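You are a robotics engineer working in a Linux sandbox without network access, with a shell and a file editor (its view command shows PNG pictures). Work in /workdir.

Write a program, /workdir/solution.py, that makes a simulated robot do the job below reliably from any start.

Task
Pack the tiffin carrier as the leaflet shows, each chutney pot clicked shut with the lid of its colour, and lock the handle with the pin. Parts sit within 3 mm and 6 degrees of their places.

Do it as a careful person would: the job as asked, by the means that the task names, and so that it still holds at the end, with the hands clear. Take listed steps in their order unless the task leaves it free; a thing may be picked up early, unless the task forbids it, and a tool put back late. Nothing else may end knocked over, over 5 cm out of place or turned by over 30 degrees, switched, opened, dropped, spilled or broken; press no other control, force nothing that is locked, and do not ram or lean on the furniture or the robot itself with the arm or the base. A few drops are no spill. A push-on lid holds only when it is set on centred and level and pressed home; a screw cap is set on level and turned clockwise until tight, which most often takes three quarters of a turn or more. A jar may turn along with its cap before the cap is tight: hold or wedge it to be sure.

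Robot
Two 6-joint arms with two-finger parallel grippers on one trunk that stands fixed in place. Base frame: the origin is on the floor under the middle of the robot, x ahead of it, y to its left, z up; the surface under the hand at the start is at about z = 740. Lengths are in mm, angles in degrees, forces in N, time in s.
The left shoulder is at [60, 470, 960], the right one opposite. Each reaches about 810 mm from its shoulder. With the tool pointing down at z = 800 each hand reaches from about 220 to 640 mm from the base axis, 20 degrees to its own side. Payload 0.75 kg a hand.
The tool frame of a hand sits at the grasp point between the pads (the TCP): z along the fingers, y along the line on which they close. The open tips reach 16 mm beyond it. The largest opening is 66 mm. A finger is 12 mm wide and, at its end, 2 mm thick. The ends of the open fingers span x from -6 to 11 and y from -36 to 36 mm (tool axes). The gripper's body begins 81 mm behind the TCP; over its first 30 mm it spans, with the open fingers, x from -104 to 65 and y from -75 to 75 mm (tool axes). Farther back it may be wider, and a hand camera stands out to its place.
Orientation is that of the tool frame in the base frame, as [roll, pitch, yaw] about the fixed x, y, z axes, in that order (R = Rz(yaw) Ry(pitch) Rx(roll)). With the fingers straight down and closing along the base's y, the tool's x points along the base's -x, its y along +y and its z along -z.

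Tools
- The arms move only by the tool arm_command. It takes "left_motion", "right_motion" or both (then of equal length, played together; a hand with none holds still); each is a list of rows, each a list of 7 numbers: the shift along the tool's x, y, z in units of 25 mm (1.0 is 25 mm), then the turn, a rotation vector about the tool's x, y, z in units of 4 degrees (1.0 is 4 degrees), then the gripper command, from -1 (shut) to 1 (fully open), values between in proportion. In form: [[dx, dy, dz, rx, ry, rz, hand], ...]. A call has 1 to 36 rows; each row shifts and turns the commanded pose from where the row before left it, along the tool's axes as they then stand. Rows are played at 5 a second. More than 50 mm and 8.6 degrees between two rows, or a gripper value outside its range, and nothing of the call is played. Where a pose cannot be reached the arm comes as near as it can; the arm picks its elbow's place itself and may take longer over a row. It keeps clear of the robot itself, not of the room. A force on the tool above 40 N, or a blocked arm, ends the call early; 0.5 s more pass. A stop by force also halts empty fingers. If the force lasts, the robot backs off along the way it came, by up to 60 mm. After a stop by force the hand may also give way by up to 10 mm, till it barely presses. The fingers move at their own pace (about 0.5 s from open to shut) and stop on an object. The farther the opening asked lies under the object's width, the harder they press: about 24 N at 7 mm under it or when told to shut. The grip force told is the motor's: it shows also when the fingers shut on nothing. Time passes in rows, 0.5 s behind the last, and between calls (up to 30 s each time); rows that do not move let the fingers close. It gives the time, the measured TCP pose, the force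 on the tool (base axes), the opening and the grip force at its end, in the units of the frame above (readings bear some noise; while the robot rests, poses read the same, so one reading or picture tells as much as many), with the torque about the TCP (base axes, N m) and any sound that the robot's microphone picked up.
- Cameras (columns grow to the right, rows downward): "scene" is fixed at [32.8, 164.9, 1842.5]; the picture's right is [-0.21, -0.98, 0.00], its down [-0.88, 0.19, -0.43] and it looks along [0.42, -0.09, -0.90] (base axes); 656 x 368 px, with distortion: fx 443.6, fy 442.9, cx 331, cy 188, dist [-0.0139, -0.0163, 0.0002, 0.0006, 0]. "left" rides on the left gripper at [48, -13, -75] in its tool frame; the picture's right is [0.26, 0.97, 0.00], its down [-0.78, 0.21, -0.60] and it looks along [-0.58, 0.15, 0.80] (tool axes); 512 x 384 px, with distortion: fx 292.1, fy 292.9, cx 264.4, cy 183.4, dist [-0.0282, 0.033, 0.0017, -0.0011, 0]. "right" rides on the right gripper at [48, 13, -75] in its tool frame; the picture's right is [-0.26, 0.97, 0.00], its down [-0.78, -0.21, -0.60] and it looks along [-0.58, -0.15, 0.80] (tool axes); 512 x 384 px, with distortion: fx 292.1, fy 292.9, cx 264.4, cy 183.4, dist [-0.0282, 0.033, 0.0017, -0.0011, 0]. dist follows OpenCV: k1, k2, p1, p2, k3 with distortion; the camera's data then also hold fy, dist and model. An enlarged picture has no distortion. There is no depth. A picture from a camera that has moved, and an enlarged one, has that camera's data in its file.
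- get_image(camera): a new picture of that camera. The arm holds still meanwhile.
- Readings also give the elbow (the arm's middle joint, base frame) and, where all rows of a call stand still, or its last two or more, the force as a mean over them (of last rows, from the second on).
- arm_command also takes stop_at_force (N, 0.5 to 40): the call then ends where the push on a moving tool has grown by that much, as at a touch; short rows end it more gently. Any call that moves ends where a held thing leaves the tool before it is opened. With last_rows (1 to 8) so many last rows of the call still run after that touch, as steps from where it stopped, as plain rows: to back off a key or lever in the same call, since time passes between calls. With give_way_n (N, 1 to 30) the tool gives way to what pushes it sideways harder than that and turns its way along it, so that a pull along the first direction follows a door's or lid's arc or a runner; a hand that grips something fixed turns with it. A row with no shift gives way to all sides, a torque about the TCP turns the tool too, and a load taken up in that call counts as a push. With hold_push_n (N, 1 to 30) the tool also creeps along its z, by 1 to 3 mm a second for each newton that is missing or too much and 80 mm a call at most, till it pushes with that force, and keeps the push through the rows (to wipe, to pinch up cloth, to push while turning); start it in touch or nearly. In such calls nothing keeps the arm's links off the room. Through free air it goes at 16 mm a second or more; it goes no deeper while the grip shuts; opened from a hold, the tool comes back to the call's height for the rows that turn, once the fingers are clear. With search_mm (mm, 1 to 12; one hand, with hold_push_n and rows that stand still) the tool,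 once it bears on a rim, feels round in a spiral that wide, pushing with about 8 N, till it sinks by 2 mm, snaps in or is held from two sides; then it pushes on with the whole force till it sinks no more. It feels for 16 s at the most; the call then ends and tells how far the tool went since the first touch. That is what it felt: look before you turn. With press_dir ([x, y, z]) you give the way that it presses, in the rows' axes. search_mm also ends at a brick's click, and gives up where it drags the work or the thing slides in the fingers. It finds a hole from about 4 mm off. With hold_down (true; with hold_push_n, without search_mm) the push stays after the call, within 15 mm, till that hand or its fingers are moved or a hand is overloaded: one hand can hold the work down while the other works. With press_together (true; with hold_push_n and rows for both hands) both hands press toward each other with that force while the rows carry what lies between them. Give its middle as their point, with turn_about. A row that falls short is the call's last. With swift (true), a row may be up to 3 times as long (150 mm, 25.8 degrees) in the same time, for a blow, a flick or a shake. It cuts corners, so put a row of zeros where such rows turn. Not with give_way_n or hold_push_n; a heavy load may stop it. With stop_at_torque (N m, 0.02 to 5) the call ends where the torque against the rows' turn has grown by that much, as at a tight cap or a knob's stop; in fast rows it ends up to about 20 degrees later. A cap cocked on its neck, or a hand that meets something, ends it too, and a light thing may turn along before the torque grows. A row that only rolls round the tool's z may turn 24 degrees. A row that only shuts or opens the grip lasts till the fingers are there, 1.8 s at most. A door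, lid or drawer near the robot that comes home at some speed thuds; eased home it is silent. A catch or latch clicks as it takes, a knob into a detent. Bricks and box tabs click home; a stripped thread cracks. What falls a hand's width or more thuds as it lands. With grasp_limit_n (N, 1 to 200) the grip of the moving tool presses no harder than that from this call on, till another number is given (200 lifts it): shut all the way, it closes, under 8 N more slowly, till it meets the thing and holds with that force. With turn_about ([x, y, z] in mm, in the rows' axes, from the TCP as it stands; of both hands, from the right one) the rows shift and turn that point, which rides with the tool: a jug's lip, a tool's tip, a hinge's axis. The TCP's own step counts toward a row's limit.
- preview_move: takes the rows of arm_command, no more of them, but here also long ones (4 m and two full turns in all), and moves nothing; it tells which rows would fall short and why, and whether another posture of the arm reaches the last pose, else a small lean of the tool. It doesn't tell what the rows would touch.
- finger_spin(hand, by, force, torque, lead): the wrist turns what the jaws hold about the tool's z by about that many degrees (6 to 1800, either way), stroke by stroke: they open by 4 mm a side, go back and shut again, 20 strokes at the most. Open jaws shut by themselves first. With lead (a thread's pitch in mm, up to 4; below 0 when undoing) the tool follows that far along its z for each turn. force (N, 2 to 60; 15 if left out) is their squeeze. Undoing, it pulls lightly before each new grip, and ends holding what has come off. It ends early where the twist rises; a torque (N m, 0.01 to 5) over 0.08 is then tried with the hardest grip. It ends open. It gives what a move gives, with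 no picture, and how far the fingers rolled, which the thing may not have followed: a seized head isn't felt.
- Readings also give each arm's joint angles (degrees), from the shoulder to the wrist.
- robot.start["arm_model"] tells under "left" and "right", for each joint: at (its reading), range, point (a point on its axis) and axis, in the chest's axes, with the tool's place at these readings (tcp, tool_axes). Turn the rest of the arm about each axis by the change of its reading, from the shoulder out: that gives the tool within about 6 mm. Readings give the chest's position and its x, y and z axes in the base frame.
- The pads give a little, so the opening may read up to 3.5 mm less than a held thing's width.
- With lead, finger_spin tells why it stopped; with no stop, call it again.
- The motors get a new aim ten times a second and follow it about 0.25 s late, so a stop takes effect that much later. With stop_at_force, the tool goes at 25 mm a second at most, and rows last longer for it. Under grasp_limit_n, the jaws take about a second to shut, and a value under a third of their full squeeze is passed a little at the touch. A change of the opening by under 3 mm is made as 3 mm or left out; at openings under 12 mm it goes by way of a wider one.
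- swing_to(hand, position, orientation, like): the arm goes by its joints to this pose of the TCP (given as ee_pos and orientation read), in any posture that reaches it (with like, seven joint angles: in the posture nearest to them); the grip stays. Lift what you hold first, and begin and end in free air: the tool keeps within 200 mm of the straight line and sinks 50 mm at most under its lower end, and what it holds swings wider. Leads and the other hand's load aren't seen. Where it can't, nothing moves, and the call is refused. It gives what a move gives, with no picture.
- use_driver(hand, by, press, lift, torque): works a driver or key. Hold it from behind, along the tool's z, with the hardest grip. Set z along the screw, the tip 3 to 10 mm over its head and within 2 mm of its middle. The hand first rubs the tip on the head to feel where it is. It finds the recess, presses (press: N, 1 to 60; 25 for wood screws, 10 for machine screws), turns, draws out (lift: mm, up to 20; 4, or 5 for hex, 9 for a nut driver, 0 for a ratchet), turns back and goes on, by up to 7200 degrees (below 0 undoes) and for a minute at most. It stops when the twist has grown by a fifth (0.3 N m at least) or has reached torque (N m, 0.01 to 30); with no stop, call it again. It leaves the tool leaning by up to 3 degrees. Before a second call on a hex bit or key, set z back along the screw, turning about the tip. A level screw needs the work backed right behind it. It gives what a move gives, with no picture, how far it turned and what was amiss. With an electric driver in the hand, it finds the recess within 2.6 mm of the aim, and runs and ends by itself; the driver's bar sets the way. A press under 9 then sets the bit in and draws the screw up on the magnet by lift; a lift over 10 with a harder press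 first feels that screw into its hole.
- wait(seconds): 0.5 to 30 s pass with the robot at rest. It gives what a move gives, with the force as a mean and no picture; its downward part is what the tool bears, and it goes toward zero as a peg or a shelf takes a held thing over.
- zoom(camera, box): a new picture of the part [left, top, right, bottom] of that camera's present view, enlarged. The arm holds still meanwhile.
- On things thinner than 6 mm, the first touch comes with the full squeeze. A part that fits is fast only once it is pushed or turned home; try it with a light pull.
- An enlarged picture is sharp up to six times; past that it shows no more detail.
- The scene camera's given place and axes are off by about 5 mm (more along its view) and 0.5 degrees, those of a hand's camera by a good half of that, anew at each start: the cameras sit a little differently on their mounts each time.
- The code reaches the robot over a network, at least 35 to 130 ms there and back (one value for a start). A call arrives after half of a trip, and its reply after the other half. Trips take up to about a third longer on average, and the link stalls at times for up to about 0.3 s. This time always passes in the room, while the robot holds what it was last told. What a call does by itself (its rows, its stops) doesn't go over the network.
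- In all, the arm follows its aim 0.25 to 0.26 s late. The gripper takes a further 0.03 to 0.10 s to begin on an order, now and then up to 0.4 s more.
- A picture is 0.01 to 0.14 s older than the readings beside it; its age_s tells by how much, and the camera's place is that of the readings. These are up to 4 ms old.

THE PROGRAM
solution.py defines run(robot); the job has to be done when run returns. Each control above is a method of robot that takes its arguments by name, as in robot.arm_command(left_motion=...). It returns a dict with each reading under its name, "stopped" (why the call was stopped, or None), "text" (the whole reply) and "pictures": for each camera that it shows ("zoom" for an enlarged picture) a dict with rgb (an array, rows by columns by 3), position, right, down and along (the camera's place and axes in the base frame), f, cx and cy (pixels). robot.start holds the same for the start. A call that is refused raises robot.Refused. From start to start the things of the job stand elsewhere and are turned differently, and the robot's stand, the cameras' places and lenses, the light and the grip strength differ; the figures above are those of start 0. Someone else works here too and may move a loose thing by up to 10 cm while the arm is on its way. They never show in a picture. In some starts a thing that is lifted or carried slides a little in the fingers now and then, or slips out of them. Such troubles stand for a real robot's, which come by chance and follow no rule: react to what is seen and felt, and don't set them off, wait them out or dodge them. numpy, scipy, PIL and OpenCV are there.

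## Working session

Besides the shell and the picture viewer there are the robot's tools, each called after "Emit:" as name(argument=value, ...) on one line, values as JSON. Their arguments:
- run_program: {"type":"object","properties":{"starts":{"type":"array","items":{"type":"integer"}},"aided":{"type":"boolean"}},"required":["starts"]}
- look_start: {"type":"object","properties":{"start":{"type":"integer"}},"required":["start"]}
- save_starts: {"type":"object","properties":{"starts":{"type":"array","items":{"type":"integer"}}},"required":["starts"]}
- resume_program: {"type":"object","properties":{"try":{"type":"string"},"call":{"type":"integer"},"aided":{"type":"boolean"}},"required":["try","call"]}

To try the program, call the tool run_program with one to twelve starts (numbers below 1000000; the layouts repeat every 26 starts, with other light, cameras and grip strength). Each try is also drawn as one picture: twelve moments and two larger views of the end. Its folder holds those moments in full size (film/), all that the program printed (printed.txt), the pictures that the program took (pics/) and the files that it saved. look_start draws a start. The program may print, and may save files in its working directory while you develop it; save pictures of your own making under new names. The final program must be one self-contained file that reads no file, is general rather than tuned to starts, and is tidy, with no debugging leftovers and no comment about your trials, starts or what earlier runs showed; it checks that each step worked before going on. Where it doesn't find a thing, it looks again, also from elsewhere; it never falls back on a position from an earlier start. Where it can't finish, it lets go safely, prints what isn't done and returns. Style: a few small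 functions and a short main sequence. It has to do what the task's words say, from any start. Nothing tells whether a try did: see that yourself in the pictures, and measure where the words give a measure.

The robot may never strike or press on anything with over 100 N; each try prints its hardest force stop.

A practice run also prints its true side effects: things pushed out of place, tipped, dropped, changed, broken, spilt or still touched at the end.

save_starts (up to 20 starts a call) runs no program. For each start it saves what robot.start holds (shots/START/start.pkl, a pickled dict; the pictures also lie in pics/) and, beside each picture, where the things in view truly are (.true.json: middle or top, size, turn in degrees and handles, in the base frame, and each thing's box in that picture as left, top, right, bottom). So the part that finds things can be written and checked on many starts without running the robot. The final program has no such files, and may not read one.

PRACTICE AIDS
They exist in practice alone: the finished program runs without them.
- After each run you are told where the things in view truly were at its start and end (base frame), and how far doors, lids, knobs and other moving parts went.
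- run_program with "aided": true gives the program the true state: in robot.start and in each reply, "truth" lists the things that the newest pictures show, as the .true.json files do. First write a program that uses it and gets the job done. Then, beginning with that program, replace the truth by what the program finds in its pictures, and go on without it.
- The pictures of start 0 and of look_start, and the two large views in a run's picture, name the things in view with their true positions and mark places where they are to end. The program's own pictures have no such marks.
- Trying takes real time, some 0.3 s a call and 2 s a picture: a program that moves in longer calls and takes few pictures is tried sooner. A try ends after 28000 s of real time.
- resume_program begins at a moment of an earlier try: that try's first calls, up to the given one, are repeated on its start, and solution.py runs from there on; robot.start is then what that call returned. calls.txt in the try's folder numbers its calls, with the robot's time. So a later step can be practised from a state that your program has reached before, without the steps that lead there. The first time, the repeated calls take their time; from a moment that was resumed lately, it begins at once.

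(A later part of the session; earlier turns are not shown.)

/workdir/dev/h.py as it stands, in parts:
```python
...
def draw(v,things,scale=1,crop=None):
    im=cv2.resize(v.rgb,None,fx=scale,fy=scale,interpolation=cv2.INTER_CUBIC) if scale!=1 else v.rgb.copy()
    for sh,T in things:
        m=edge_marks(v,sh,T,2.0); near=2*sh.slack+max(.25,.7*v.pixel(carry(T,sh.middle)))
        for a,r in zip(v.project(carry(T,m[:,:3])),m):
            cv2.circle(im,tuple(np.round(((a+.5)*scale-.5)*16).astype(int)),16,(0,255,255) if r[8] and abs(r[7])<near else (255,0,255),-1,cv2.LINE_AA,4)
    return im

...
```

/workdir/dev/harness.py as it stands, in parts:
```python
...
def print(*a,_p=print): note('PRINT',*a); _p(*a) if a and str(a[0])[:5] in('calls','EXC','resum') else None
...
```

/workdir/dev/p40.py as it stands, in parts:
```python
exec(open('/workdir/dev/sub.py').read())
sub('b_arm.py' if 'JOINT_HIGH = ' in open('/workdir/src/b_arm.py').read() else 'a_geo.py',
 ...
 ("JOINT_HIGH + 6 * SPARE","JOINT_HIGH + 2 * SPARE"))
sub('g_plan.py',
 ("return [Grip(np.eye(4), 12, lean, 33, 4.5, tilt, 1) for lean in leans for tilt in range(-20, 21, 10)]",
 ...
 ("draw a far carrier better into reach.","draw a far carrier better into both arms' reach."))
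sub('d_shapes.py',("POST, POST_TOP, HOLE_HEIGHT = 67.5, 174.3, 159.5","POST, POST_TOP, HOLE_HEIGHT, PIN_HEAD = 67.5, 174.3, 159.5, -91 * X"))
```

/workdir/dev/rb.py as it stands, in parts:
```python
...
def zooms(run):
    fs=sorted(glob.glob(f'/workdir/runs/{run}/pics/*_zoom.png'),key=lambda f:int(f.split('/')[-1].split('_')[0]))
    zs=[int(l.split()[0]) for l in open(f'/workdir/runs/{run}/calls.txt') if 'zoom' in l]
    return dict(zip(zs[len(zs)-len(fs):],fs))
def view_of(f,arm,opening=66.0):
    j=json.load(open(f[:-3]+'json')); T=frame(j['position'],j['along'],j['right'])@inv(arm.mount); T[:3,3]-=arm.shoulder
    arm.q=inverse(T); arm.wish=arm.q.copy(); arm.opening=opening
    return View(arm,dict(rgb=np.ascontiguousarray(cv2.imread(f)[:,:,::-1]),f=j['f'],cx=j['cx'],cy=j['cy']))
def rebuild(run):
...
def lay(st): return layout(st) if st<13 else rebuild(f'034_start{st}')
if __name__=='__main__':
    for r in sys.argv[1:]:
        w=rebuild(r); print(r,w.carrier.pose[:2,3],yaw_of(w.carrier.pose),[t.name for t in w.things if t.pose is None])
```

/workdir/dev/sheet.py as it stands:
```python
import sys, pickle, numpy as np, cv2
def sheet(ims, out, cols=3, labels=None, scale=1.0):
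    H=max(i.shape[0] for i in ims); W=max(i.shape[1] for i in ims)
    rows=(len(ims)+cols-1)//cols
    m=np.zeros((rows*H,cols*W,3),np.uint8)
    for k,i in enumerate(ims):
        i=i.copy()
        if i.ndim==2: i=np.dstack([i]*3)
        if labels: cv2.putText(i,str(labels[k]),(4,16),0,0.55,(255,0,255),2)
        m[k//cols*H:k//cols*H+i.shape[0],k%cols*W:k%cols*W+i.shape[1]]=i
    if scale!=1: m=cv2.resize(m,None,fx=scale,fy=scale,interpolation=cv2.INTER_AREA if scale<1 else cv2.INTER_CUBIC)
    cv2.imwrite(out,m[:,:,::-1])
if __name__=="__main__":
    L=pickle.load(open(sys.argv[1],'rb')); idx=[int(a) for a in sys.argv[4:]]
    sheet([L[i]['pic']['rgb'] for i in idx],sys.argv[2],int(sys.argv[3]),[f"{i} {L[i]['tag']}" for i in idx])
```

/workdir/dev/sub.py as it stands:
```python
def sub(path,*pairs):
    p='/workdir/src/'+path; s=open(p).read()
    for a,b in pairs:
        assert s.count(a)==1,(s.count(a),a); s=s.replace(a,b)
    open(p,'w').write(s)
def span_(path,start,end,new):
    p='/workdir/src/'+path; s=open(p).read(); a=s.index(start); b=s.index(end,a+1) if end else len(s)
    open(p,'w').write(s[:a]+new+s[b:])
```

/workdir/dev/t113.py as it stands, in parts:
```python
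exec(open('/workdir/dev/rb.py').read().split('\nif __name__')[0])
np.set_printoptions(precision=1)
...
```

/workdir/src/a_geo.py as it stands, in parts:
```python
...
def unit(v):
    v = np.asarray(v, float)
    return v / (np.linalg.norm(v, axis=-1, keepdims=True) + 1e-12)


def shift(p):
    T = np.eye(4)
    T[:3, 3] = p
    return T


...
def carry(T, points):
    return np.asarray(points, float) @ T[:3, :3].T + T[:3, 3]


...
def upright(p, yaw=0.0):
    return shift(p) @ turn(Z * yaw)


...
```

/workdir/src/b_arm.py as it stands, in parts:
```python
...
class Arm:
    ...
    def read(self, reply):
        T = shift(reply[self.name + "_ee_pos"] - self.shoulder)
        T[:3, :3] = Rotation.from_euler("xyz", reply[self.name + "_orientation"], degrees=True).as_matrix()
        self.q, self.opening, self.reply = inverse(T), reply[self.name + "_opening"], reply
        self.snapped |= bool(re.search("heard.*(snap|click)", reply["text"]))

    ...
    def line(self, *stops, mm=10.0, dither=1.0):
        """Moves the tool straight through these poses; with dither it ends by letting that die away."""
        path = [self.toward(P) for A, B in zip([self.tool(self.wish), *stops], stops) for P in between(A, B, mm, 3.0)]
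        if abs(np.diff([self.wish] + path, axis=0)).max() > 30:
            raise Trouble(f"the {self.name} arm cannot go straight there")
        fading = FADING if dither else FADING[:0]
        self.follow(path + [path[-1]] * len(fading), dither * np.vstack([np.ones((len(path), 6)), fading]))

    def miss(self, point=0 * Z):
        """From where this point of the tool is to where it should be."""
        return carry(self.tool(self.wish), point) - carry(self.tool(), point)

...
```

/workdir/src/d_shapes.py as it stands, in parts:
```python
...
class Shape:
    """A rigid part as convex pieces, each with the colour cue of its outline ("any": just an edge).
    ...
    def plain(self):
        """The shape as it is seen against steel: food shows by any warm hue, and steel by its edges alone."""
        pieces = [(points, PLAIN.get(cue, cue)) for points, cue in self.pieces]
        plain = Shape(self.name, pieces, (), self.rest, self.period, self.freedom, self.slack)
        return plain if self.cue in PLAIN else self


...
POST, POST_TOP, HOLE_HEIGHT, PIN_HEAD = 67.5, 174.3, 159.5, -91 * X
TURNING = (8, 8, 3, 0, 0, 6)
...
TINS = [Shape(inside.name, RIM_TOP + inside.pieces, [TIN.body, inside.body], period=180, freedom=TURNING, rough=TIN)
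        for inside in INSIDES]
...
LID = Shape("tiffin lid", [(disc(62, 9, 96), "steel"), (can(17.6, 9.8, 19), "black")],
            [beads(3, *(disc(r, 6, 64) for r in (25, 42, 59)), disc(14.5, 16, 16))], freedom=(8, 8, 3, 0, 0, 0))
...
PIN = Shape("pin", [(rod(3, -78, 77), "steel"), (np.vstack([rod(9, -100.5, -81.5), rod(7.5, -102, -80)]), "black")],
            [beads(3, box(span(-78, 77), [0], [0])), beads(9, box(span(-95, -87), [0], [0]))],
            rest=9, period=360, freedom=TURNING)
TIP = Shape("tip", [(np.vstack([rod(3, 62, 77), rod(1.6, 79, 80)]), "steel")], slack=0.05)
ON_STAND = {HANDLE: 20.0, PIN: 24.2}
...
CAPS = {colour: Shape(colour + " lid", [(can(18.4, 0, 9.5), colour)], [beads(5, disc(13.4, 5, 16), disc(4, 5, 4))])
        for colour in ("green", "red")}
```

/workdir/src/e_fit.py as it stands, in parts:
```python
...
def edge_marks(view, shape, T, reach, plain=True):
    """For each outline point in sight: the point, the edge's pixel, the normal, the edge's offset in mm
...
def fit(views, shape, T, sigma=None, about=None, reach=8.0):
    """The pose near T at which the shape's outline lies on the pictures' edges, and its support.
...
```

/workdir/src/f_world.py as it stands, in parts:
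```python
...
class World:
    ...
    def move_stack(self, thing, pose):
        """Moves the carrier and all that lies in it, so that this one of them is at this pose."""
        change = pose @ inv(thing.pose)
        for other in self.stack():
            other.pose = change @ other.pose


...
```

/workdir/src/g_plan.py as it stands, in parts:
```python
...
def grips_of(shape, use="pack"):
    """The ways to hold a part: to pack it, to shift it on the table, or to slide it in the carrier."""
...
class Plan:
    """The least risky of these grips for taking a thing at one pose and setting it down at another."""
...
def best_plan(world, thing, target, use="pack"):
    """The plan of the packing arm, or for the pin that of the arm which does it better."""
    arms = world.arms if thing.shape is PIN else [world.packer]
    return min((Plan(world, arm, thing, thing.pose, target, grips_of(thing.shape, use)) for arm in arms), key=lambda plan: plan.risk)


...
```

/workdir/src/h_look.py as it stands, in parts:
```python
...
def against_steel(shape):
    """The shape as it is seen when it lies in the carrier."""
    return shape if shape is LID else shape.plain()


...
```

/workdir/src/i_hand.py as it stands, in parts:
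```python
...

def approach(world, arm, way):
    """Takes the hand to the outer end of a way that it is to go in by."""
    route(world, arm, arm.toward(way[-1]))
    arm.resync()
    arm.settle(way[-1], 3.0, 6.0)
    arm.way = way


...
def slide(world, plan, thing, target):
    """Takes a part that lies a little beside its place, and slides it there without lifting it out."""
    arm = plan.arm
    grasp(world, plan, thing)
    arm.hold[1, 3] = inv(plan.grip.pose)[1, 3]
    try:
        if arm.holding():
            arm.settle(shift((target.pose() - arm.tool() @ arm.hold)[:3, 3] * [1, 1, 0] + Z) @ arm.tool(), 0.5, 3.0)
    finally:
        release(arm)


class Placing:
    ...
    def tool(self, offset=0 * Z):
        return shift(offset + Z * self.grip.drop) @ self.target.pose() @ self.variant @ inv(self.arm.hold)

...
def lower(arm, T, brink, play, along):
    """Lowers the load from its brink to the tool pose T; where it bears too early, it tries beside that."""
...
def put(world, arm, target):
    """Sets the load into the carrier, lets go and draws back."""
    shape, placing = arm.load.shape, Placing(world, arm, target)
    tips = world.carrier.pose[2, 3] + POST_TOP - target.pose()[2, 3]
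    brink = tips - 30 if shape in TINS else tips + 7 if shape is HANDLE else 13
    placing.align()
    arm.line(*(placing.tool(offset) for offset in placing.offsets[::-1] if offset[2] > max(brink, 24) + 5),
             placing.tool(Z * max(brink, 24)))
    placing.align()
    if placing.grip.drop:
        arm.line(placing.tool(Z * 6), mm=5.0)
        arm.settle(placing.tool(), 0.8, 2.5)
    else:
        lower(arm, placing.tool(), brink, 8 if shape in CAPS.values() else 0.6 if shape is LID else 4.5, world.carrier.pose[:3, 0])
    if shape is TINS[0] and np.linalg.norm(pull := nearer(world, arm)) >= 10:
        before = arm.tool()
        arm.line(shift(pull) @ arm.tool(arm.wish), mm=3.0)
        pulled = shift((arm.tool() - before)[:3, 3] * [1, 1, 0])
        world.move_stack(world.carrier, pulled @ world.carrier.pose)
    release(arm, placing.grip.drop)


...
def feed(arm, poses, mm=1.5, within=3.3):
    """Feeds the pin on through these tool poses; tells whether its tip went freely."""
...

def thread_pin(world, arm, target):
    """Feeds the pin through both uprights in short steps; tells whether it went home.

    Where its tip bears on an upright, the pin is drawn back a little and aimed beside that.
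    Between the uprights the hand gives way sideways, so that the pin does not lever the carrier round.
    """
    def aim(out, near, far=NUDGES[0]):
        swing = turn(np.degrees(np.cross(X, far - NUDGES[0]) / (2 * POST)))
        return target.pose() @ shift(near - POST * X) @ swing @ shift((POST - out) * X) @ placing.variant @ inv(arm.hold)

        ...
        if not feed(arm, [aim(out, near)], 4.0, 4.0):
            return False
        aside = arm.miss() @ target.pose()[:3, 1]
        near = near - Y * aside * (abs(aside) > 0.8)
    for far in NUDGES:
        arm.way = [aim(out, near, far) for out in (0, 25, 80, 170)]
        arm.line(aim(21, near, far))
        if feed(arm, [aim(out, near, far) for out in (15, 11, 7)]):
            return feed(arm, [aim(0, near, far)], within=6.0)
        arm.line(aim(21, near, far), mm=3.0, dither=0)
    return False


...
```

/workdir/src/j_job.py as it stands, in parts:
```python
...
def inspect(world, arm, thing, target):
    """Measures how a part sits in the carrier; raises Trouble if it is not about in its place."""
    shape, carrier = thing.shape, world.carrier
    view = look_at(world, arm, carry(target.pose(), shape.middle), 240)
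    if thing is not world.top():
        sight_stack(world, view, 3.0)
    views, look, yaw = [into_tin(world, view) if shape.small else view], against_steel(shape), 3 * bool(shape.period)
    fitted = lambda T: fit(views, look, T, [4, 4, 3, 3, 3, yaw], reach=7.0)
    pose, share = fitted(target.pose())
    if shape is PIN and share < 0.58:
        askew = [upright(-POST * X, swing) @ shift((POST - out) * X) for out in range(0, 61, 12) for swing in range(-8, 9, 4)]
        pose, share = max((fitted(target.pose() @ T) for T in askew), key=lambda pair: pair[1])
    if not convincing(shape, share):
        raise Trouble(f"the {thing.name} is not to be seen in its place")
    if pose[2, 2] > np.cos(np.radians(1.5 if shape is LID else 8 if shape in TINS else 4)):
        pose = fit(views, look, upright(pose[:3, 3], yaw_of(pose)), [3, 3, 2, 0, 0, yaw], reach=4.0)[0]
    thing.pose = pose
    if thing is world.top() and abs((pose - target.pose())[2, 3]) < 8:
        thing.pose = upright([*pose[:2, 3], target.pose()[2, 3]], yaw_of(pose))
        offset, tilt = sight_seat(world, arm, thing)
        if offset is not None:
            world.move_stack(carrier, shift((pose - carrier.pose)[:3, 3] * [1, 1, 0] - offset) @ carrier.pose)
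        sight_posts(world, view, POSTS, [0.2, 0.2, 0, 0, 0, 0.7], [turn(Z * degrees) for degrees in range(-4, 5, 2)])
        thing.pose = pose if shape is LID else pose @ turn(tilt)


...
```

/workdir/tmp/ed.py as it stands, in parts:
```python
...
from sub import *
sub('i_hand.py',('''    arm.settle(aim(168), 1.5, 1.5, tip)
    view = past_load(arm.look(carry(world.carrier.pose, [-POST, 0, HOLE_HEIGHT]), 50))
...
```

View /workdir/tmp/a.png

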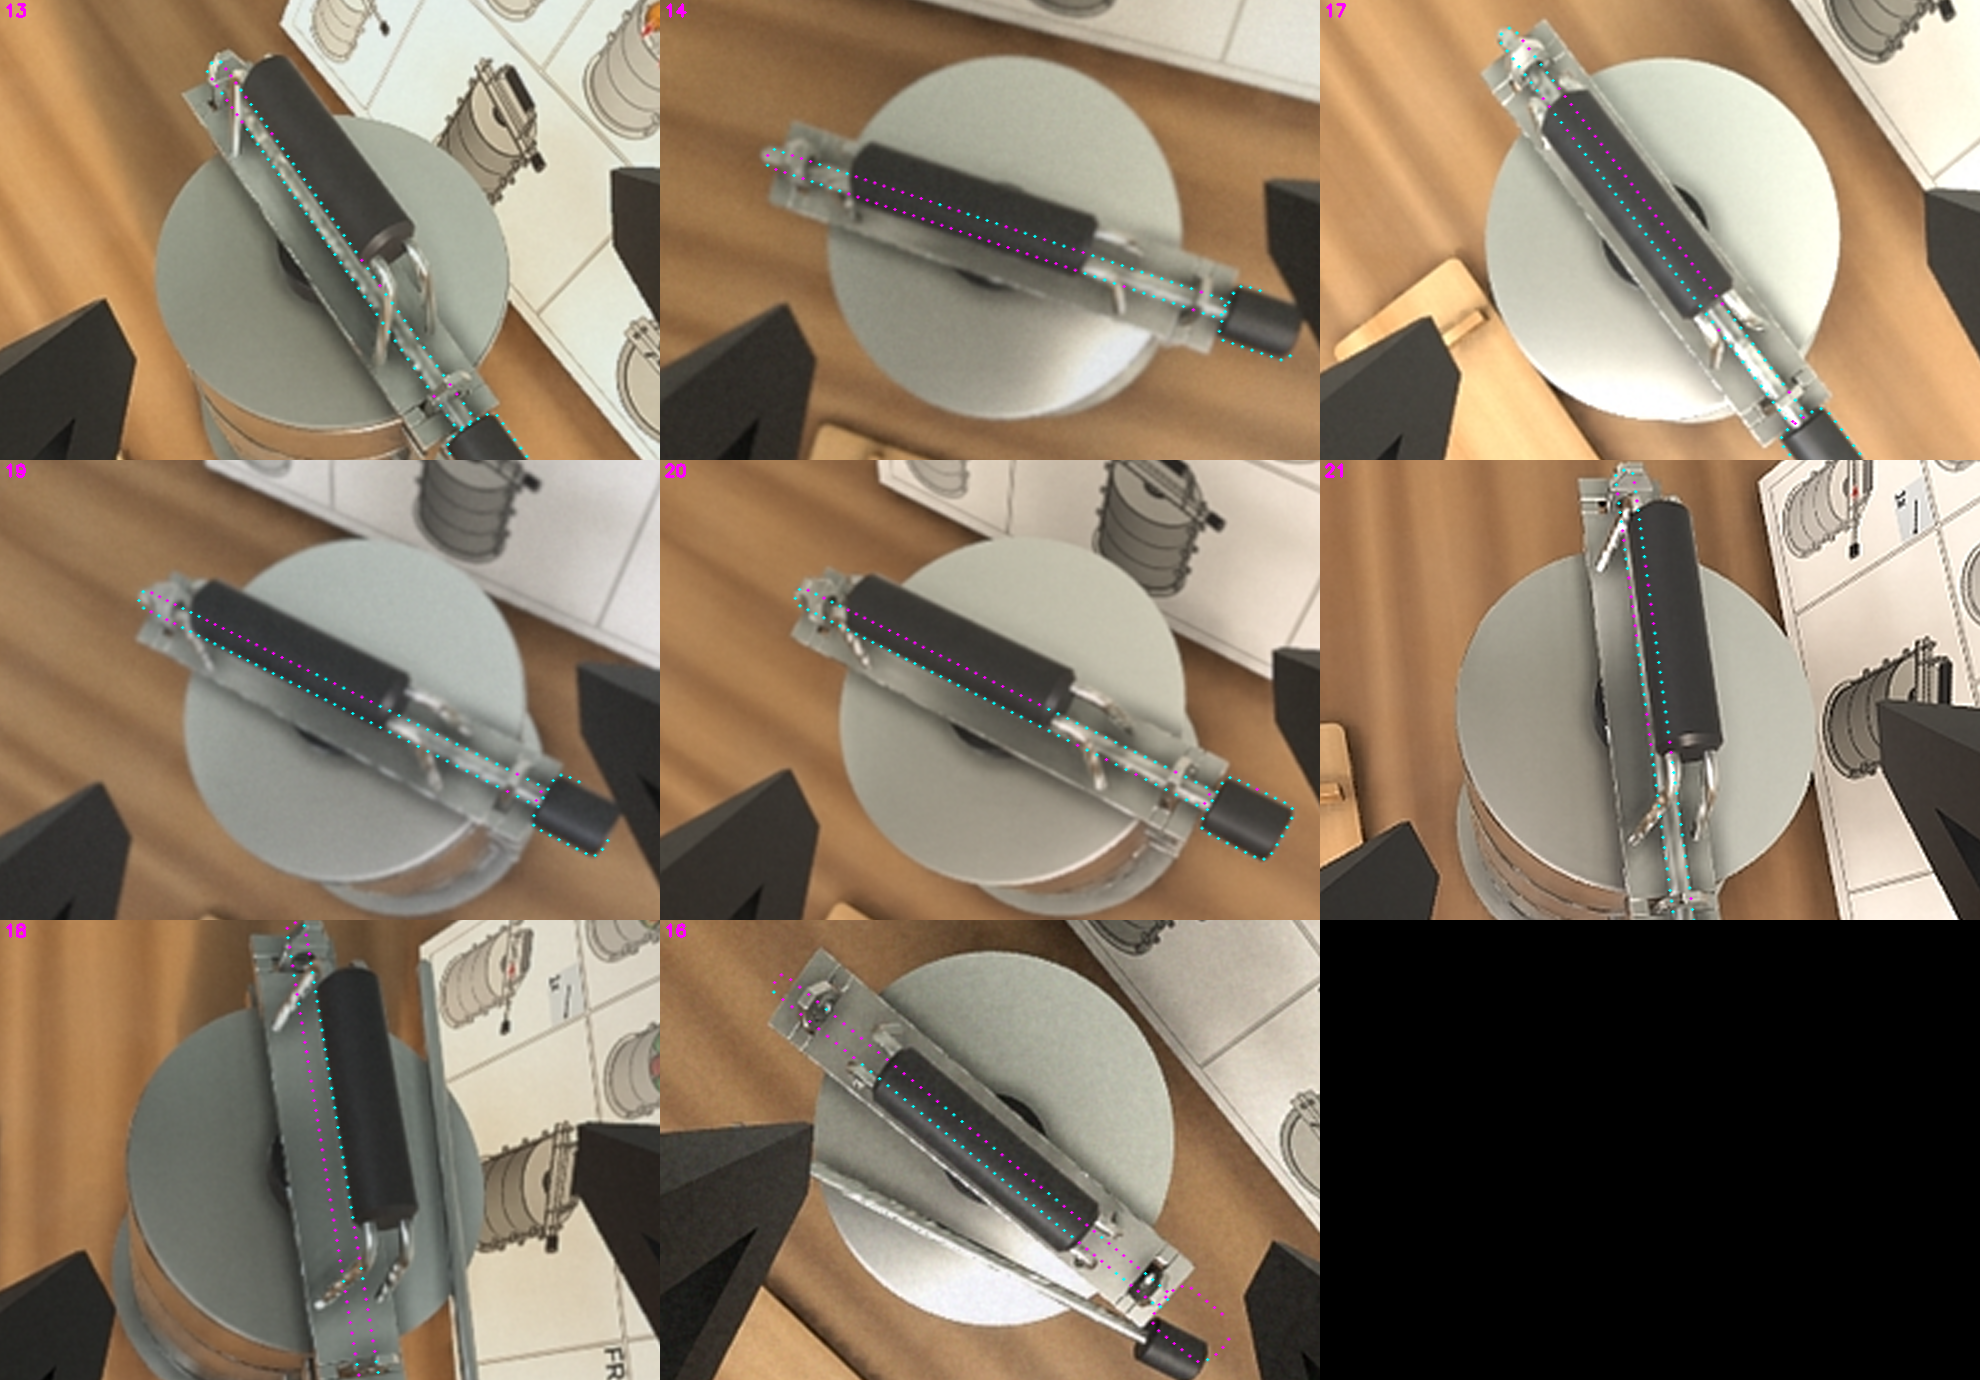

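```bash
cd /workdir; cat > dev/p41.py <<'E'
exec(open('/workdir/dev/sub.py').read())
sub('d_shapes.py',('TIP = Shape("tip"','LOCKING = Shape("pin", PIN.plain().pieces[::-1], period=360, freedom=TURNING)\nTIP = Shape("tip"'))
sub('h_look.py',('''    """The shape as it is seen when it lies in the carrier."""
    return shape if shape is LID else shape.plain()''','''    """The shape as it is seen when it lies in the carrier, where the pin is known by its head."""
    return {LID: LID, PIN: LOCKING}.get(shape) or shape.plain()'''))
sub('j_job.py',("carry(target.pose(), shape.middle), 240)","carry(target.pose(), 0.7 * PIN_HEAD if shape is PIN else shape.middle), 240)"),
("""        askew = [upright(-POST * X, swing) @ shift((POST - out) * X) for out in range(0, 61, 12) for swing in range(-8, 9, 4)]
        pose, share = max((fitted(target.pose() @ T) for T in askew), key=lambda pair: pair[1])
""","""        pose, share = max((fitted(target.pose() @ shift(-X * out)) for out in range(0, 65, 8)), key=lambda pair: pair[1])
"""))
sub('g_plan.py',('''    """The plan of the packing arm, or for the pin that of the arm which does it better."""
    arms = world.arms if thing.shape is PIN else [world.packer]
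    return min((Plan(world, arm, thing, thing.pose, target, grips_of(thing.shape, use)) for arm in arms), key=lambda plan: plan.risk)
''','''    """The plan of the packing arm; the pin is left to the other, on whose side its head is, unless that is far harder."""
    arms = world.arms if thing.shape is PIN else [world.packer]
    plans = [Plan(world, arm, thing, thing.pose, target, grips_of(thing.shape, use)) for arm in arms]
    return min(plans, key=lambda plan: plan.risk + 0.6 * (plan.arm is world.packer and plan.grip is not None) + 9 * (plan.grip is None))
'''.replace("plan.risk + 0.6 * (plan.arm is world.packer and plan.grip is not None) + 9 * (plan.grip is None)","(plan.grip is None, plan.risk + 0.6 * (plan.arm is world.packer))")))
sub('i_hand.py',('''def thread_pin(world, arm, target):''','''def caught(arm):
    """Tells by a light upward pull whether the uprights hold the pin."""
    T = arm.tool()
    arm.line(shift(Z * 14) @ T, mm=4.0)
    held = arm.miss(carry(arm.hold, PIN_HEAD))[2] > 5
    arm.line(T, mm=4.0)
    return held


def thread_pin(world, arm, target):'''),
("return feed(arm, [aim(0, near, far)], within=6.0)","return feed(arm, [aim(1, near, far)], within=6.0) and caught(arm)"))
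E
python3 dev/p41.py; grep -a "SEEN.*tin\|SEEN tiffin lid\|  seat" runs/032_start13[0-9]/notes.txt | sed 's/runs.032_start//; s/.notes.txt//' | cut -c1-190 | head -90
```

```text
130:[105]   seat [-0.4  0.8  0. ] [ 0.5  0.5 -0. ]
130:[105] SEEN ribbed tin [0.8 0.5 0.6] [ 0.5  0.5 -0.2] 0.81 misfit 0.48 in carrier [0.8 0.5] [([1.0, 1.0, 30.0], 1.0, 0)]
130:[308]   seat [0.1 1.1 0. ] [ 0.2  0.2 -0. ]
130:[308] SEEN three-well tin [ 0.8 -0.4  0.6] [ 0.2  0.2 -0.2] 0.88 misfit 0.64 in carrier [ 1.2 -0.1] [([1.0, 0.0, 72.0], 0.0, 0)]
130:[685]   seat [-1.3  3.   0. ] [ 0.   0.1 -0. ]
130:[685] SEEN quartered tin [ 2.4  1.5 -0.6] [0.  0.1 0.2] 0.79 misfit 1.75 in carrier [3.  1.4] [([3.0, 1.0, 114.0], 0.0, 0)]
130:[710]   seat [-1.4  1.4  0. ] [-0.4 -0.1 -0. ]
130:[710] SEEN quartered tin [0.8 1.4 0.7] [-0.4 -0.1  0.5] 0.84 misfit 1.03 in carrier [1.4 1.4] [([1.0, 1.0, 114.0], 1.0, 0)]
130:[961]   seat [-2.1  2.1  0. ] [ 0.3 -0.3  0. ]
130:[961] SEEN tiffin lid [ 1.3  1.4 -0.5] [ 0.   0.  -0.2] 0.96 misfit 1.55 in carrier [2.  2.1] [([2.0, 2.0, 141.0], '', 0)]
130:[984]   seat [-0.6  0.9  0. ] [ 0.1 -0.1  0. ]
130:[984] SEEN tiffin lid [ 0.2 -0.   0.3] [ 0.   0.  -0.2] 0.92 misfit 0.60 in carrier [0.9 0.7] [([1.0, 1.0, 141.0], '', 0)]
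131:[102]   seat [0.5 0.9 0. ] [-0.   0.1 -0. ]
131:[102] SEEN ribbed tin [ 1.  -0.5  0.9] [-0.   0.1  0.9] 1.00 misfit 0.59 in carrier [ 1.  -0.5] [([1.0, 0.0, 30.0], 0.0, 0)]
131:[333]   seat [0.8 1.5 0. ] [ 0.1 -0.2  0. ]
131:[333] SEEN three-well tin [ 1.1 -0.5  0.5] [ 0.1 -0.2 -0.8] 0.95 misfit 0.94 in carrier [ 1.6 -0.8] [([1.0, -1.0, 72.0], 0.0, 0)]
131:[659]   seat [-0.4 -0.2  0. ] [-0.2 -0.   0. ]
131:[659] SEEN quartered tin [-1.   0.7  0.1] [-0.2 -0.  -0.9] 0.95 misfit 1.12 in carrier [-0.2  0.3] [([0.0, -0.0, 114.0], -1.0, 0)]
131:[681]   seat [-1.3  1.8  0. ] [-0.2 -0.  -0. ]
131:[681] SEEN quartered tin [1.  1.7 1. ] [-0.2 -0.  -0.2] 0.92 misfit 1.18 in carrier [1.8 1.3] [([2.0, 0.0, 114.0], 0.0, 0)]
131:[706]   seat [0.2 1.7 0. ] [-0.3  0.  -0. ]
131:[706] SEEN quartered tin [0.9 0.2 1.3] [-0.3  0.  -0.5] 0.92 misfit 0.92 in carrier [ 1.7 -0.2] [([2.0, -1.0, 114.0], 0.0, 0)]
131:[962]   seat [-1.2  2.2  0. ] [0.1 0.2 0. ]
131:[962] SEEN tiffin lid [ 1.3  1.4 -0.1] [ 0.  0. -0.] 0.87 misfit 1.34 in carrier [2.2 1.3] [([3.0, 1.0, 142.0], '', 0)]
131:[987]   seat [-0.4  1.8  0. ] [0.1 0.3 0. ]
131:[987] SEEN tiffin lid [ 0.9  0.6 -0. ] [ 0.  0. -0.] 0.97 misfit 0.96 in carrier [1.8 0.5] [([2.0, 0.0, 142.0], '', 0)]
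132:[104]   seat [-0.1 -1.   0. ] [ 0.   0.1 -0. ]
132:[104] SEEN ribbed tin [-1.   0.1  0.1] [ 0.   0.1 -0.9] 0.86 misfit 0.55 in carrier [-1.   0.1] [([-2.0, -0.0, 30.0], -1.0, 0)]
132:[319]   seat [-1.   0.8  0. ] [-0.1 -0.1 -0. ]
132:[319] SEEN three-well tin [1.3 1.  0.4] [-0.1 -0.1  0.4] 0.90 misfit 1.09 in carrier [0.8 1.1] [([-0.0, 1.0, 72.0], 0.0, 0)]
132:[344]   seat [-0.7  0.5  0. ] [-0.1 -0.1  0. ]
132:[344] SEEN three-well tin [1.  0.7 0.6] [-0.1 -0.1  0.9] 0.90 misfit 0.88 in carrier [0.5 0.8] [([-0.0, -0.0, 72.0], 0.0, 0)]
132:[730]   seat [-1.8  1.3  0. ] [-0.5  0.  -0. ]
132:[730] SEEN quartered tin [1.  1.5 0.2] [-0.5  0.   0.1] 0.87 misfit 1.16 in carrier [1.2 1.8] [([1.0, 1.0, 114.0], 0.0, 0)]
132:[753]   seat [-1.9  0.5  0. ] [-0.5  0.  -0. ]
132:[753] SEEN quartered tin [0.2 1.5 0.8] [-0.5  0.   0.2] 0.86 misfit 1.03 in carrier [0.4 1.9] [([-0.0, 1.0, 114.0], -1.0, 0)]
132:[1032]   seat [-0.7  2.9  0. ] [-2.9 -0.6 -0. ]
132:[1032] SEEN tiffin lid [ 2.6 -0.1 -0.7] [ 0.   0.  -0.2] 0.94 misfit 1.57 in carrier [2.9 0.8] [([3.0, 1.0, 141.0], '', 0)]
132:[1055]   seat [-1.2 -0.4  0. ] [ 0.  -0.2  0. ]
132:[1055] SEEN tiffin lid [-0.6  0.2 -0.3] [0. 0. 0.] 0.94 misfit 0.63 in carrier [-0.4  1.1] [([-1.0, 1.0, 142.0], '', 0)]
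133:[104]   seat [-0.2  0.2  0. ] [-0.   0.5 -0. ]
133:[104] SEEN ribbed tin [0.2 0.2 0.7] [-0.   0.5  0.2] 0.96 misfit 0.34 in carrier [0.2 0.2] [([0.0, 0.0, 30.0], 0.0, 0)]
133:[309]   seat [-0.4  0.2  0. ] [ 0.5  0.1 -0. ]
133:[309] SEEN three-well tin [0.1 0.3 0.3] [ 0.5  0.1 -0.1] 0.91 misfit 0.34 in carrier [0.2 0.4] [([0.0, 0.0, 72.0], 0.0, 0)]
133:[597]   seat [-0.6  2.3  0. ] [-0.1  0.1 -0. ]
133:[597] SEEN quartered tin [2.2 0.4 0.1] [-0.1  0.1 -0.5] 0.91 misfit 1.25 in carrier [2.3 0.6] [([3.0, -0.0, 114.0], -1.0, 0)]
133:[621]   seat [-1.2  0.2  0. ] [-0.1  0.1 -0. ]
133:[621] SEEN quartered tin [0.1 1.  1. ] [-0.1  0.1 -0.2] 0.90 misfit 0.62 in carrier [0.2 1.2] [([0.0, 1.0, 114.0], -1.0, 0)]
133:[898]   seat [-0.4  0.4  0. ] [-0.2 -0.   0. ]
133:[898] SEEN tiffin lid [ 0.3 -0.1 -0.5] [ 0.   0.  -0.3] 0.84 misfit 0.38 in carrier [0.4 0.5] [([1.0, 1.0, 141.0], '', 0)]
134:[109]   seat [-0.3  1.   0. ] [-0.   0.3 -0. ]
134:[109] SEEN ribbed tin [1.  0.3 0.7] [-0.   0.3  0.4] 0.85 misfit 0.57 in carrier [1.  0.3] [([1.0, -0.0, 30.0], 1.0, 0)]
134:[354]   seat [-0.4  1.   0. ] [-0.   0.2 -0. ]
134:[354] SEEN three-well tin [0.5 0.2 0.4] [ 0.   0.2 -0.6] 0.90 misfit 0.58 in carrier [1.  0.4] [([1.0, -0.0, 72.0], -1.0, 0)]
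135:[103]   seat [-0.1  0.6  0. ] [-0.   0.1 -0. ]
135:[103] SEEN ribbed tin [0.6 0.3 0.6] [-0.   0.1  0.4] 0.95 misfit 0.34 in carrier [0.6 0.3] [([1.0, 1.0, 30.0], 1.0, 0)]
135:[338]   seat [0.1 1.8 0. ] [ 0.2 -0.1  0. ]
135:[338] SEEN three-well tin [ 1.5 -0.2  0.5] [ 0.2 -0.1 -0.2] 0.92 misfit 0.96 in carrier [ 1.8 -0.1] [([2.0, 0.0, 72.0], 1.0, 0)]
135:[702]   seat [-0.2  1.2  0. ] [-0.2 -0.  -0. ]
135:[702] SEEN quartered tin [ 0.3  0.3 -0.5] [-0.2 -0.  -1.3] 0.81 misfit 0.67 in carrier [1.3 0.2] [([1.0, 0.0, 114.0], 0.0, 0)]
135:[961]   seat [0.5 0.8 0. ] [ 0.1 -0.1  0. ]
135:[961] SEEN tiffin lid [ 0.2 -0.5 -0.5] [0.  0.  0.3] 0.96 misfit 0.49 in carrier [ 0.8 -0.4] [([1.0, 0.0, 141.0], '', 0)]
136:[102]   seat [-0.6  1.1  0. ] [ 0.1  0.3 -0. ]
136:[102] SEEN ribbed tin [1.1 0.6 0.2] [ 0.1  0.3 -0. ] 0.98 misfit 0.67 in carrier [1.1 0.6] [([1.0, 1.0, 30.0], 0.0, 0)]
136:[411]   seat [-0.3  1.7  0. ] [ 0.1  0.1 -0. ]
136:[411] SEEN three-well tin [ 1.1  0.  -0.3] [ 0.1  0.1 -0.3] 0.93 misfit 0.90 in carrier [1.7 0.3] [([2.0, 0.0, 72.0], -1.0, 0)]
136:[780]   seat [-1.4  1.2  0. ] [-0.2 -0.1  0. ]
136:[780] SEEN quartered tin [0.4 1.2 0.2] [-0.2 -0.1  0. ] 0.94 misfit 0.96 in carrier [1.3 1.3] [([2.0, 1.0, 114.0], 0.0, 0)]
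136:[1046]   seat [0.  1.6 0. ] [-4.3  0.9 -0. ]
136:[1046] SEEN tiffin lid [ 1.  -0.7  0.1] [0.  0.  0.6] 0.96 misfit 0.85 in carrier [ 1.6 -0. ] [([2.0, 0.0, 141.0], '', 0)]
137:[103]   seat [-0.5  1.   0. ] [ 0.1  0.4 -0. ]
137:[103] SEEN ribbed tin [1.  0.5 0.7] [ 0.1  0.4 -0.5] 0.93 misfit 0.59 in carrier [1.  0.5] [([1.0, 1.0, 30.0], 0.0, 0)]
137:[315]   seat [ 3.4 -1.5  0. ] [-3.9  1.5 -0. ]
137:[315] SEEN three-well tin [-2.1 -3.6  2.2] [-3.9  1.5 -0.9] 0.93 misfit 2.80 in carrier [-1.7 -3.4] [([-1.0, -2.0, 74.0], 0.0, 5)]
137:[350]   seat [-1.1  1.8  0. ] [ 0.4  0.2 -0. ]
137:[350] SEEN three-well tin [ 1.3  0.8 -0.5] [0.4 0.2 0.3] 0.92 misfit 1.11 in carrier [1.8 1.1] [([2.0, 2.0, 72.0], 0.0, 0)]
137:[713]   seat [-0.8  0.7  0. ] [-0.1 -0.1  0. ]
137:[713] SEEN quartered tin [-0.1  0.2  0. ] [-0.1 -0.1 -0.8] 0.92 misfit 0.58 in carrier [0.6 0.8] [([1.0, 1.0, 114.0], 0.0, 0)]
137:[1031]   seat [-0.9  0.7  0. ] [-3.5  0.2 -0. ]
137:[1031] SEEN tiffin lid [0.4 0.6 0. ] [0.  0.  0.5] 0.94 misfit 0.65 in carrier [0.6 1. ] [([1.0, 1.0, 141.0], '', 0)]
138:[104]   seat [ 0.9 -1.   0. ] [ 0.   0.4 -0. ]
138:[104] SEEN ribbed tin [-1.  -0.9  0.7] [0.  0.4 0.5] 0.95 misfit 0.72 in carrier [-1.  -0.9] [([-1.0, -1.0, 30.0], 0.0, 0)]
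138:[318]   seat [ 1.2 -0.2  0. ] [ 0.1  0.3 -0. ]
138:[318] SEEN three-well tin [ 0.4 -0.7  0.5] [ 0.1  0.3 -0.6] 0.90 misfit 0.62 in carrier [-0.1 -1.2] [([-1.0, -1.0, 72.0], 0.0, 0)]
138:[621]   seat [-1.   0.3  0. ] [-0.3  0.1 -0. ]
138:[621] SEEN quartered tin [0.2 1.5 0.2] [-0.3  0.1 -0.3] 0.93 misfit 1.13 in carrier [0.2 1. ] [([0.0, 0.0, 114.0], -1.0, 0)]
138:[642]   seat [-0.9  0.6  0. ] [-0.2  0.1 -0. ]
138:[642] SEEN quartered tin [0.6 1.5 0.9] [-0.2  0.1 -0. ] 0.95 misfit 1.16 in carrier [0.5 0.9] [([1.0, 1.0, 114.0], 0.0, 0)]
138:[662]   seat [-0.6  0.2  0. ] [-0.2  0.2 -0. ]
138:[662] SEEN quartered tin [0.2 1.2 1. ] [-0.2  0.2  0.2] 0.93 misfit 0.94 in carrier [0.1 0.6] [([0.0, 0.0, 114.0], 0.0, 0)]
```

```bash
cd /workdir; cat > dev/p42.py <<'E'
exec(open('/workdir/dev/sub.py').read())
sub('i_hand.py',('''def approach(world, arm, way):''','''def creep(shape):
    """How far a part comes to rest beside where the packing hand lets it go."""
    return np.array([-0.5, 0.6, 0]) * (shape in (LID, *TINS))


def approach(world, arm, way):'''),
("* [1, 1, 0] + Z) @ arm.tool(), 0.5, 3.0)","* [1, 1, 0] + Z - creep(thing.shape)) @ arm.tool(), 0.5, 3.0)"),
("        lower(arm, placing.tool(), brink, 8 if shape in CAPS.values() else 0.6 if shape is LID else 4.5, world.carrier.pose[:3, 0])",
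 "        play = 8 if shape in CAPS.values() else 0.6 if shape is LID else 4.5\n        lower(arm, placing.tool(-creep(shape)), brink, play, world.carrier.pose[:3, 0])"))
E
python3 dev/p42.py; cat runs/034_start22/printed.txt | head; cat dev/cl.py dev/pz.py; python3 dev/cl.py 034_start22 340 470
```

```text
the cheela roll is not where it was
the carrier is not where it was
the carrier is not where it was
the carrier is not where it was
no grip reaches the laddoo
no grip reaches the laddoo
no grip reaches the laddoo
no grip reaches the laddoo
no grip reaches the laddoo
no grip reaches the laddoo
# usage: cl.py run from to : compact call list (a=arm_command, z=zoom, s=swing)
import sys
r,lo,hi=sys.argv[1],int(sys.argv[2]),int(sys.argv[3]); t=''
for l in open(f'/workdir/runs/{r}/calls.txt'):
    n=int(l.split()[0])
    if lo<=n<=hi: t+=(f' {n}:' if n%20==0 else '')+{'z':'Z','a':'.','s':'S'}.get(l.split()[3][0],'?')
print(t)
# usage: pz.py cols run:from:to ...   zoom pictures by call number
import sys,cv2,glob; sys.path.insert(0,'/workdir/dev')
from sheet import sheet
ims=[];lab=[]
for a in sys.argv[2:]:
    r,lo,hi=a.split(':')
    fs=sorted(glob.glob(f'/workdir/runs/{r}/pics/*_zoom.png'),key=lambda f:int(f.split('/')[-1].split('_')[0]))
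    zs=[int(l.split()[0]) for l in open(f'/workdir/runs/{r}/calls.txt') if 'zoom' in l]
    for f,z in zip(fs,zs[len(zs)-len(fs):]):
        if int(lo)<=z<=int(hi): ims.append(cv2.resize(cv2.imread(f)[:,:,::-1],(400,300))); lab.append(f'{r[-3:]} {z}')
sheet(ims,'/workdir/tmp/a.png',int(sys.argv[1]),lab)
 340:S.Z...Z....Z.S.Z..S. 360:Z......Z..Z..Z..Z..Z 380:..Z.S.Z..Z....Z.S.Z. 400:S.Z......Z..Z..Z..Z. 420:.Z..Z.S.Z....Z....Z. 440:S.Z.S.Z......Z..Z..Z 460:..Z..Z..Z.S
```

```bash
cd /workdir; python3 dev/pz.py 5 034_start22:341:370 034_start22:383:412 034_start22:427:455
```

```text
(no output)
```

View /workdir/tmp/a.png

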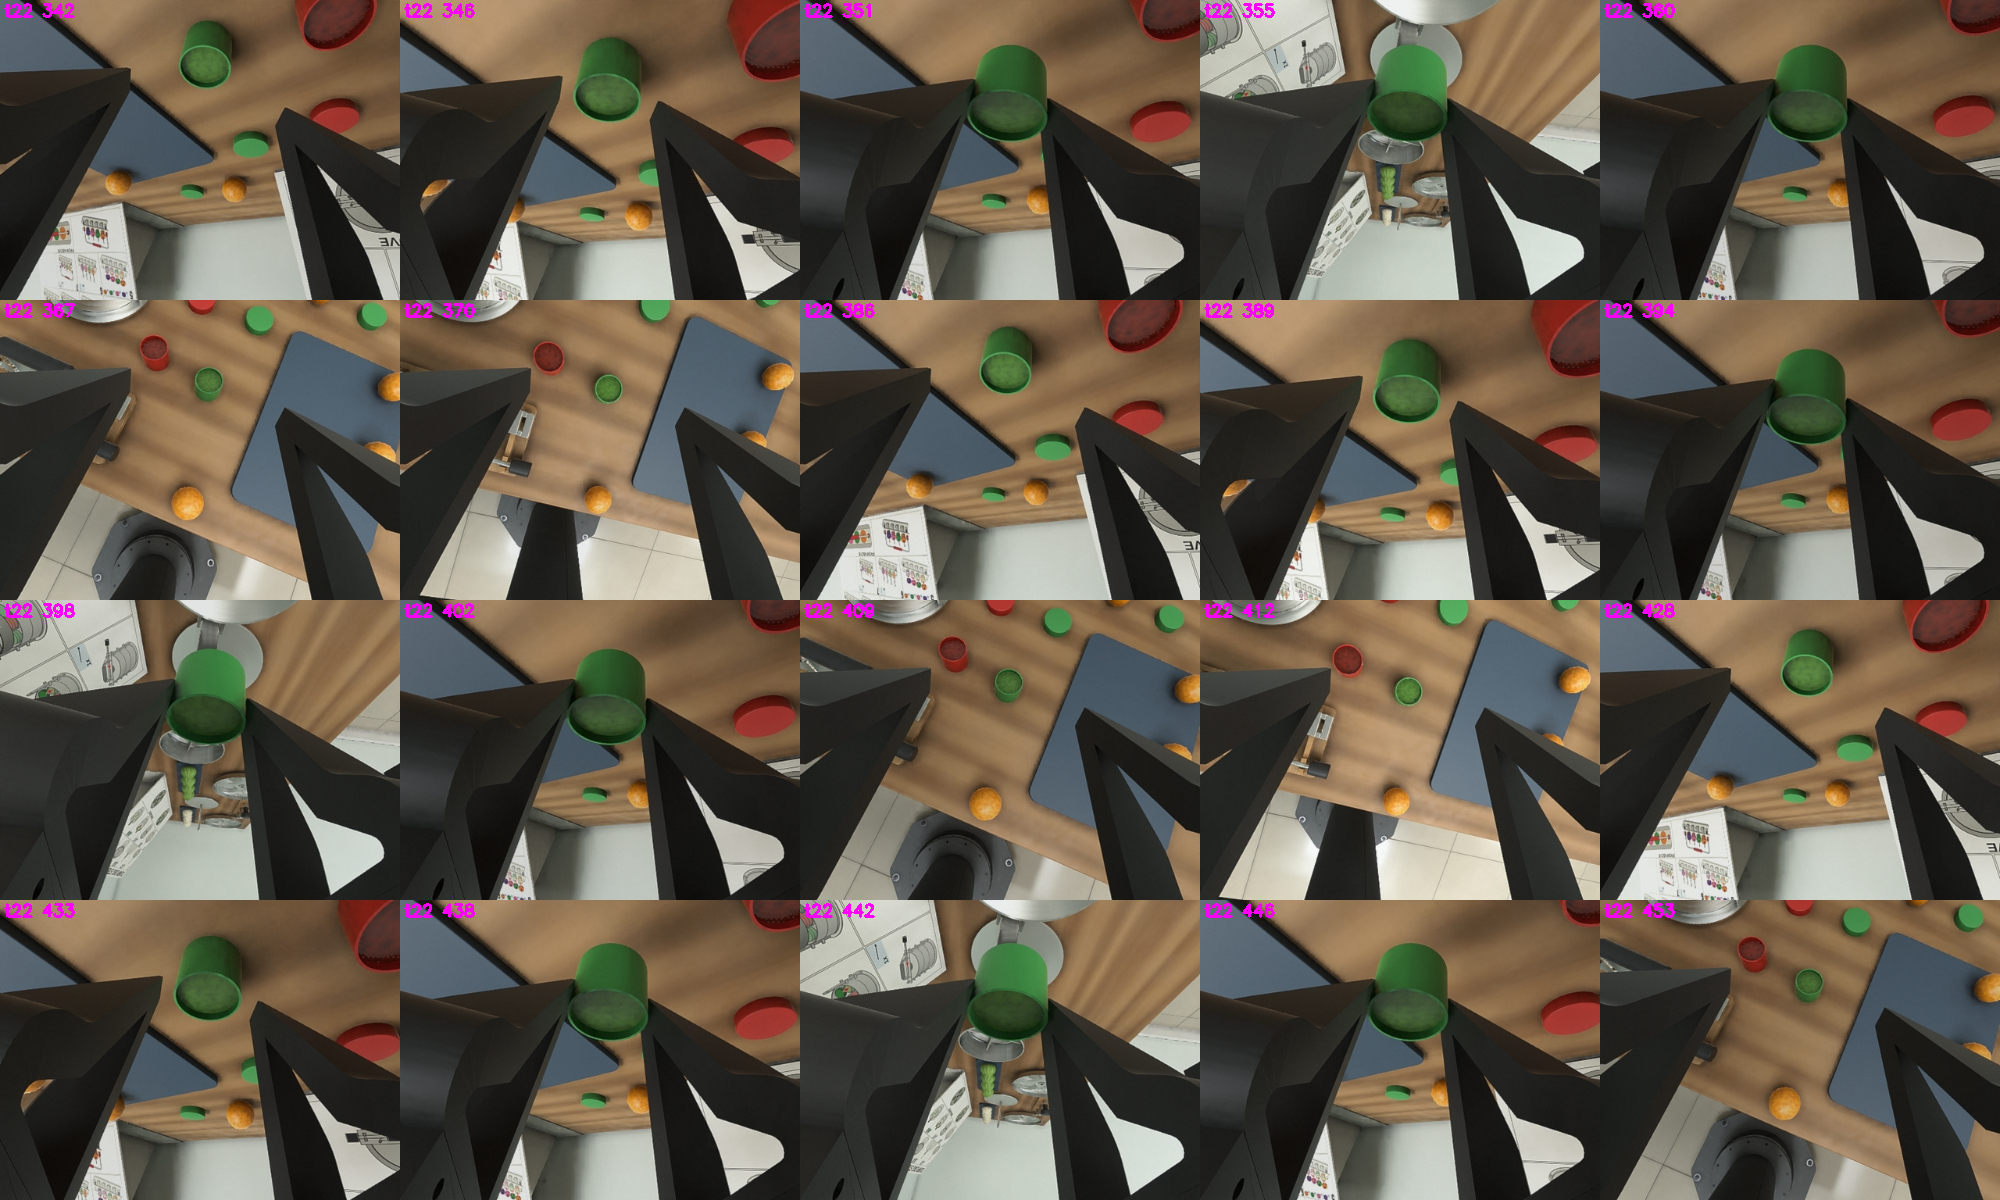

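```bash
cd /workdir; cat > dev/t114.py <<'E'
exec(open('/workdir/dev/rb.py').read().split('\nif __name__')[0])
np.set_printoptions(precision=1)
run='034_start22'; w=rebuild(run); Zs=zooms(run); a=w.packer
for th,z in zip(w.things[1:3],(6,48)): th.pose=w.carrier.pose@shift(Z*z); th.packed=True
V=[view_of(Zs[n],a) for n in (376,379,382)]
top=w.top(); P,s=fit(V,top.shape,top.pose,[5,5,1,0,0,4]); print(s,(P-top.pose)[:3,3]); w.move_stack(top,P)
ims=[];lab=[]
for n in [n for n in Zs if n in(355,398,442) or 470<n<520]:
    v=view_of(Zs[n],a,32.0); m=edge_marks(v,top.shape,top.pose,1.0)
    P,s=fit([v],top.shape,top.pose,[1.5,1.5,1,0,0,.75],reach=4)
    print(n,len(m),round(s,2),(P-top.pose)[:3,3],unit(v.eye-top.pose[:3,3])[2].round(2)); ims.append(draw(v,[(top.shape,top.pose)])); lab.append(str(n))
sheet(ims[:12],'/workdir/tmp/a.png',4,lab[:12])
E
python3 dev/t114.py
```

```text
0.7025641025641025 [-1.   1.2  0.1]
355 43 0.28 [-0.5 -0.5 -0.2] 0.99
398 43 0.12 [0.3 0.3 0.1] 0.99
442 41 0.12 [ 0.7 -0.2 -0. ] 0.99
472 0 0.0 [ 0. -0.  0.] 0.42
475 0 0.0 [ 0. -0.  0.] 0.26
480 0 0.0 [ 0. -0.  0.] 0.34
484 56 0.33 [-0.4 -0.7 -0.2] 0.99
486 87 0.52 [ 0.3 -1.3 -0.2] 0.94
494 203 0.73 [ 0.1 -2.1  0.5] 1.0
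499 0 0.0 [ 0. -0.  0.] 0.69
503 0 0.0 [ 0. -0.  0.] 0.52
510 0 0.0 [ 0. -0.  0.] 0.6
514 216 0.49 [ 0.1 -2.  -0. ] 0.94
517 123 0.43 [ 0.5 -1.7 -0.6] 0.95
```

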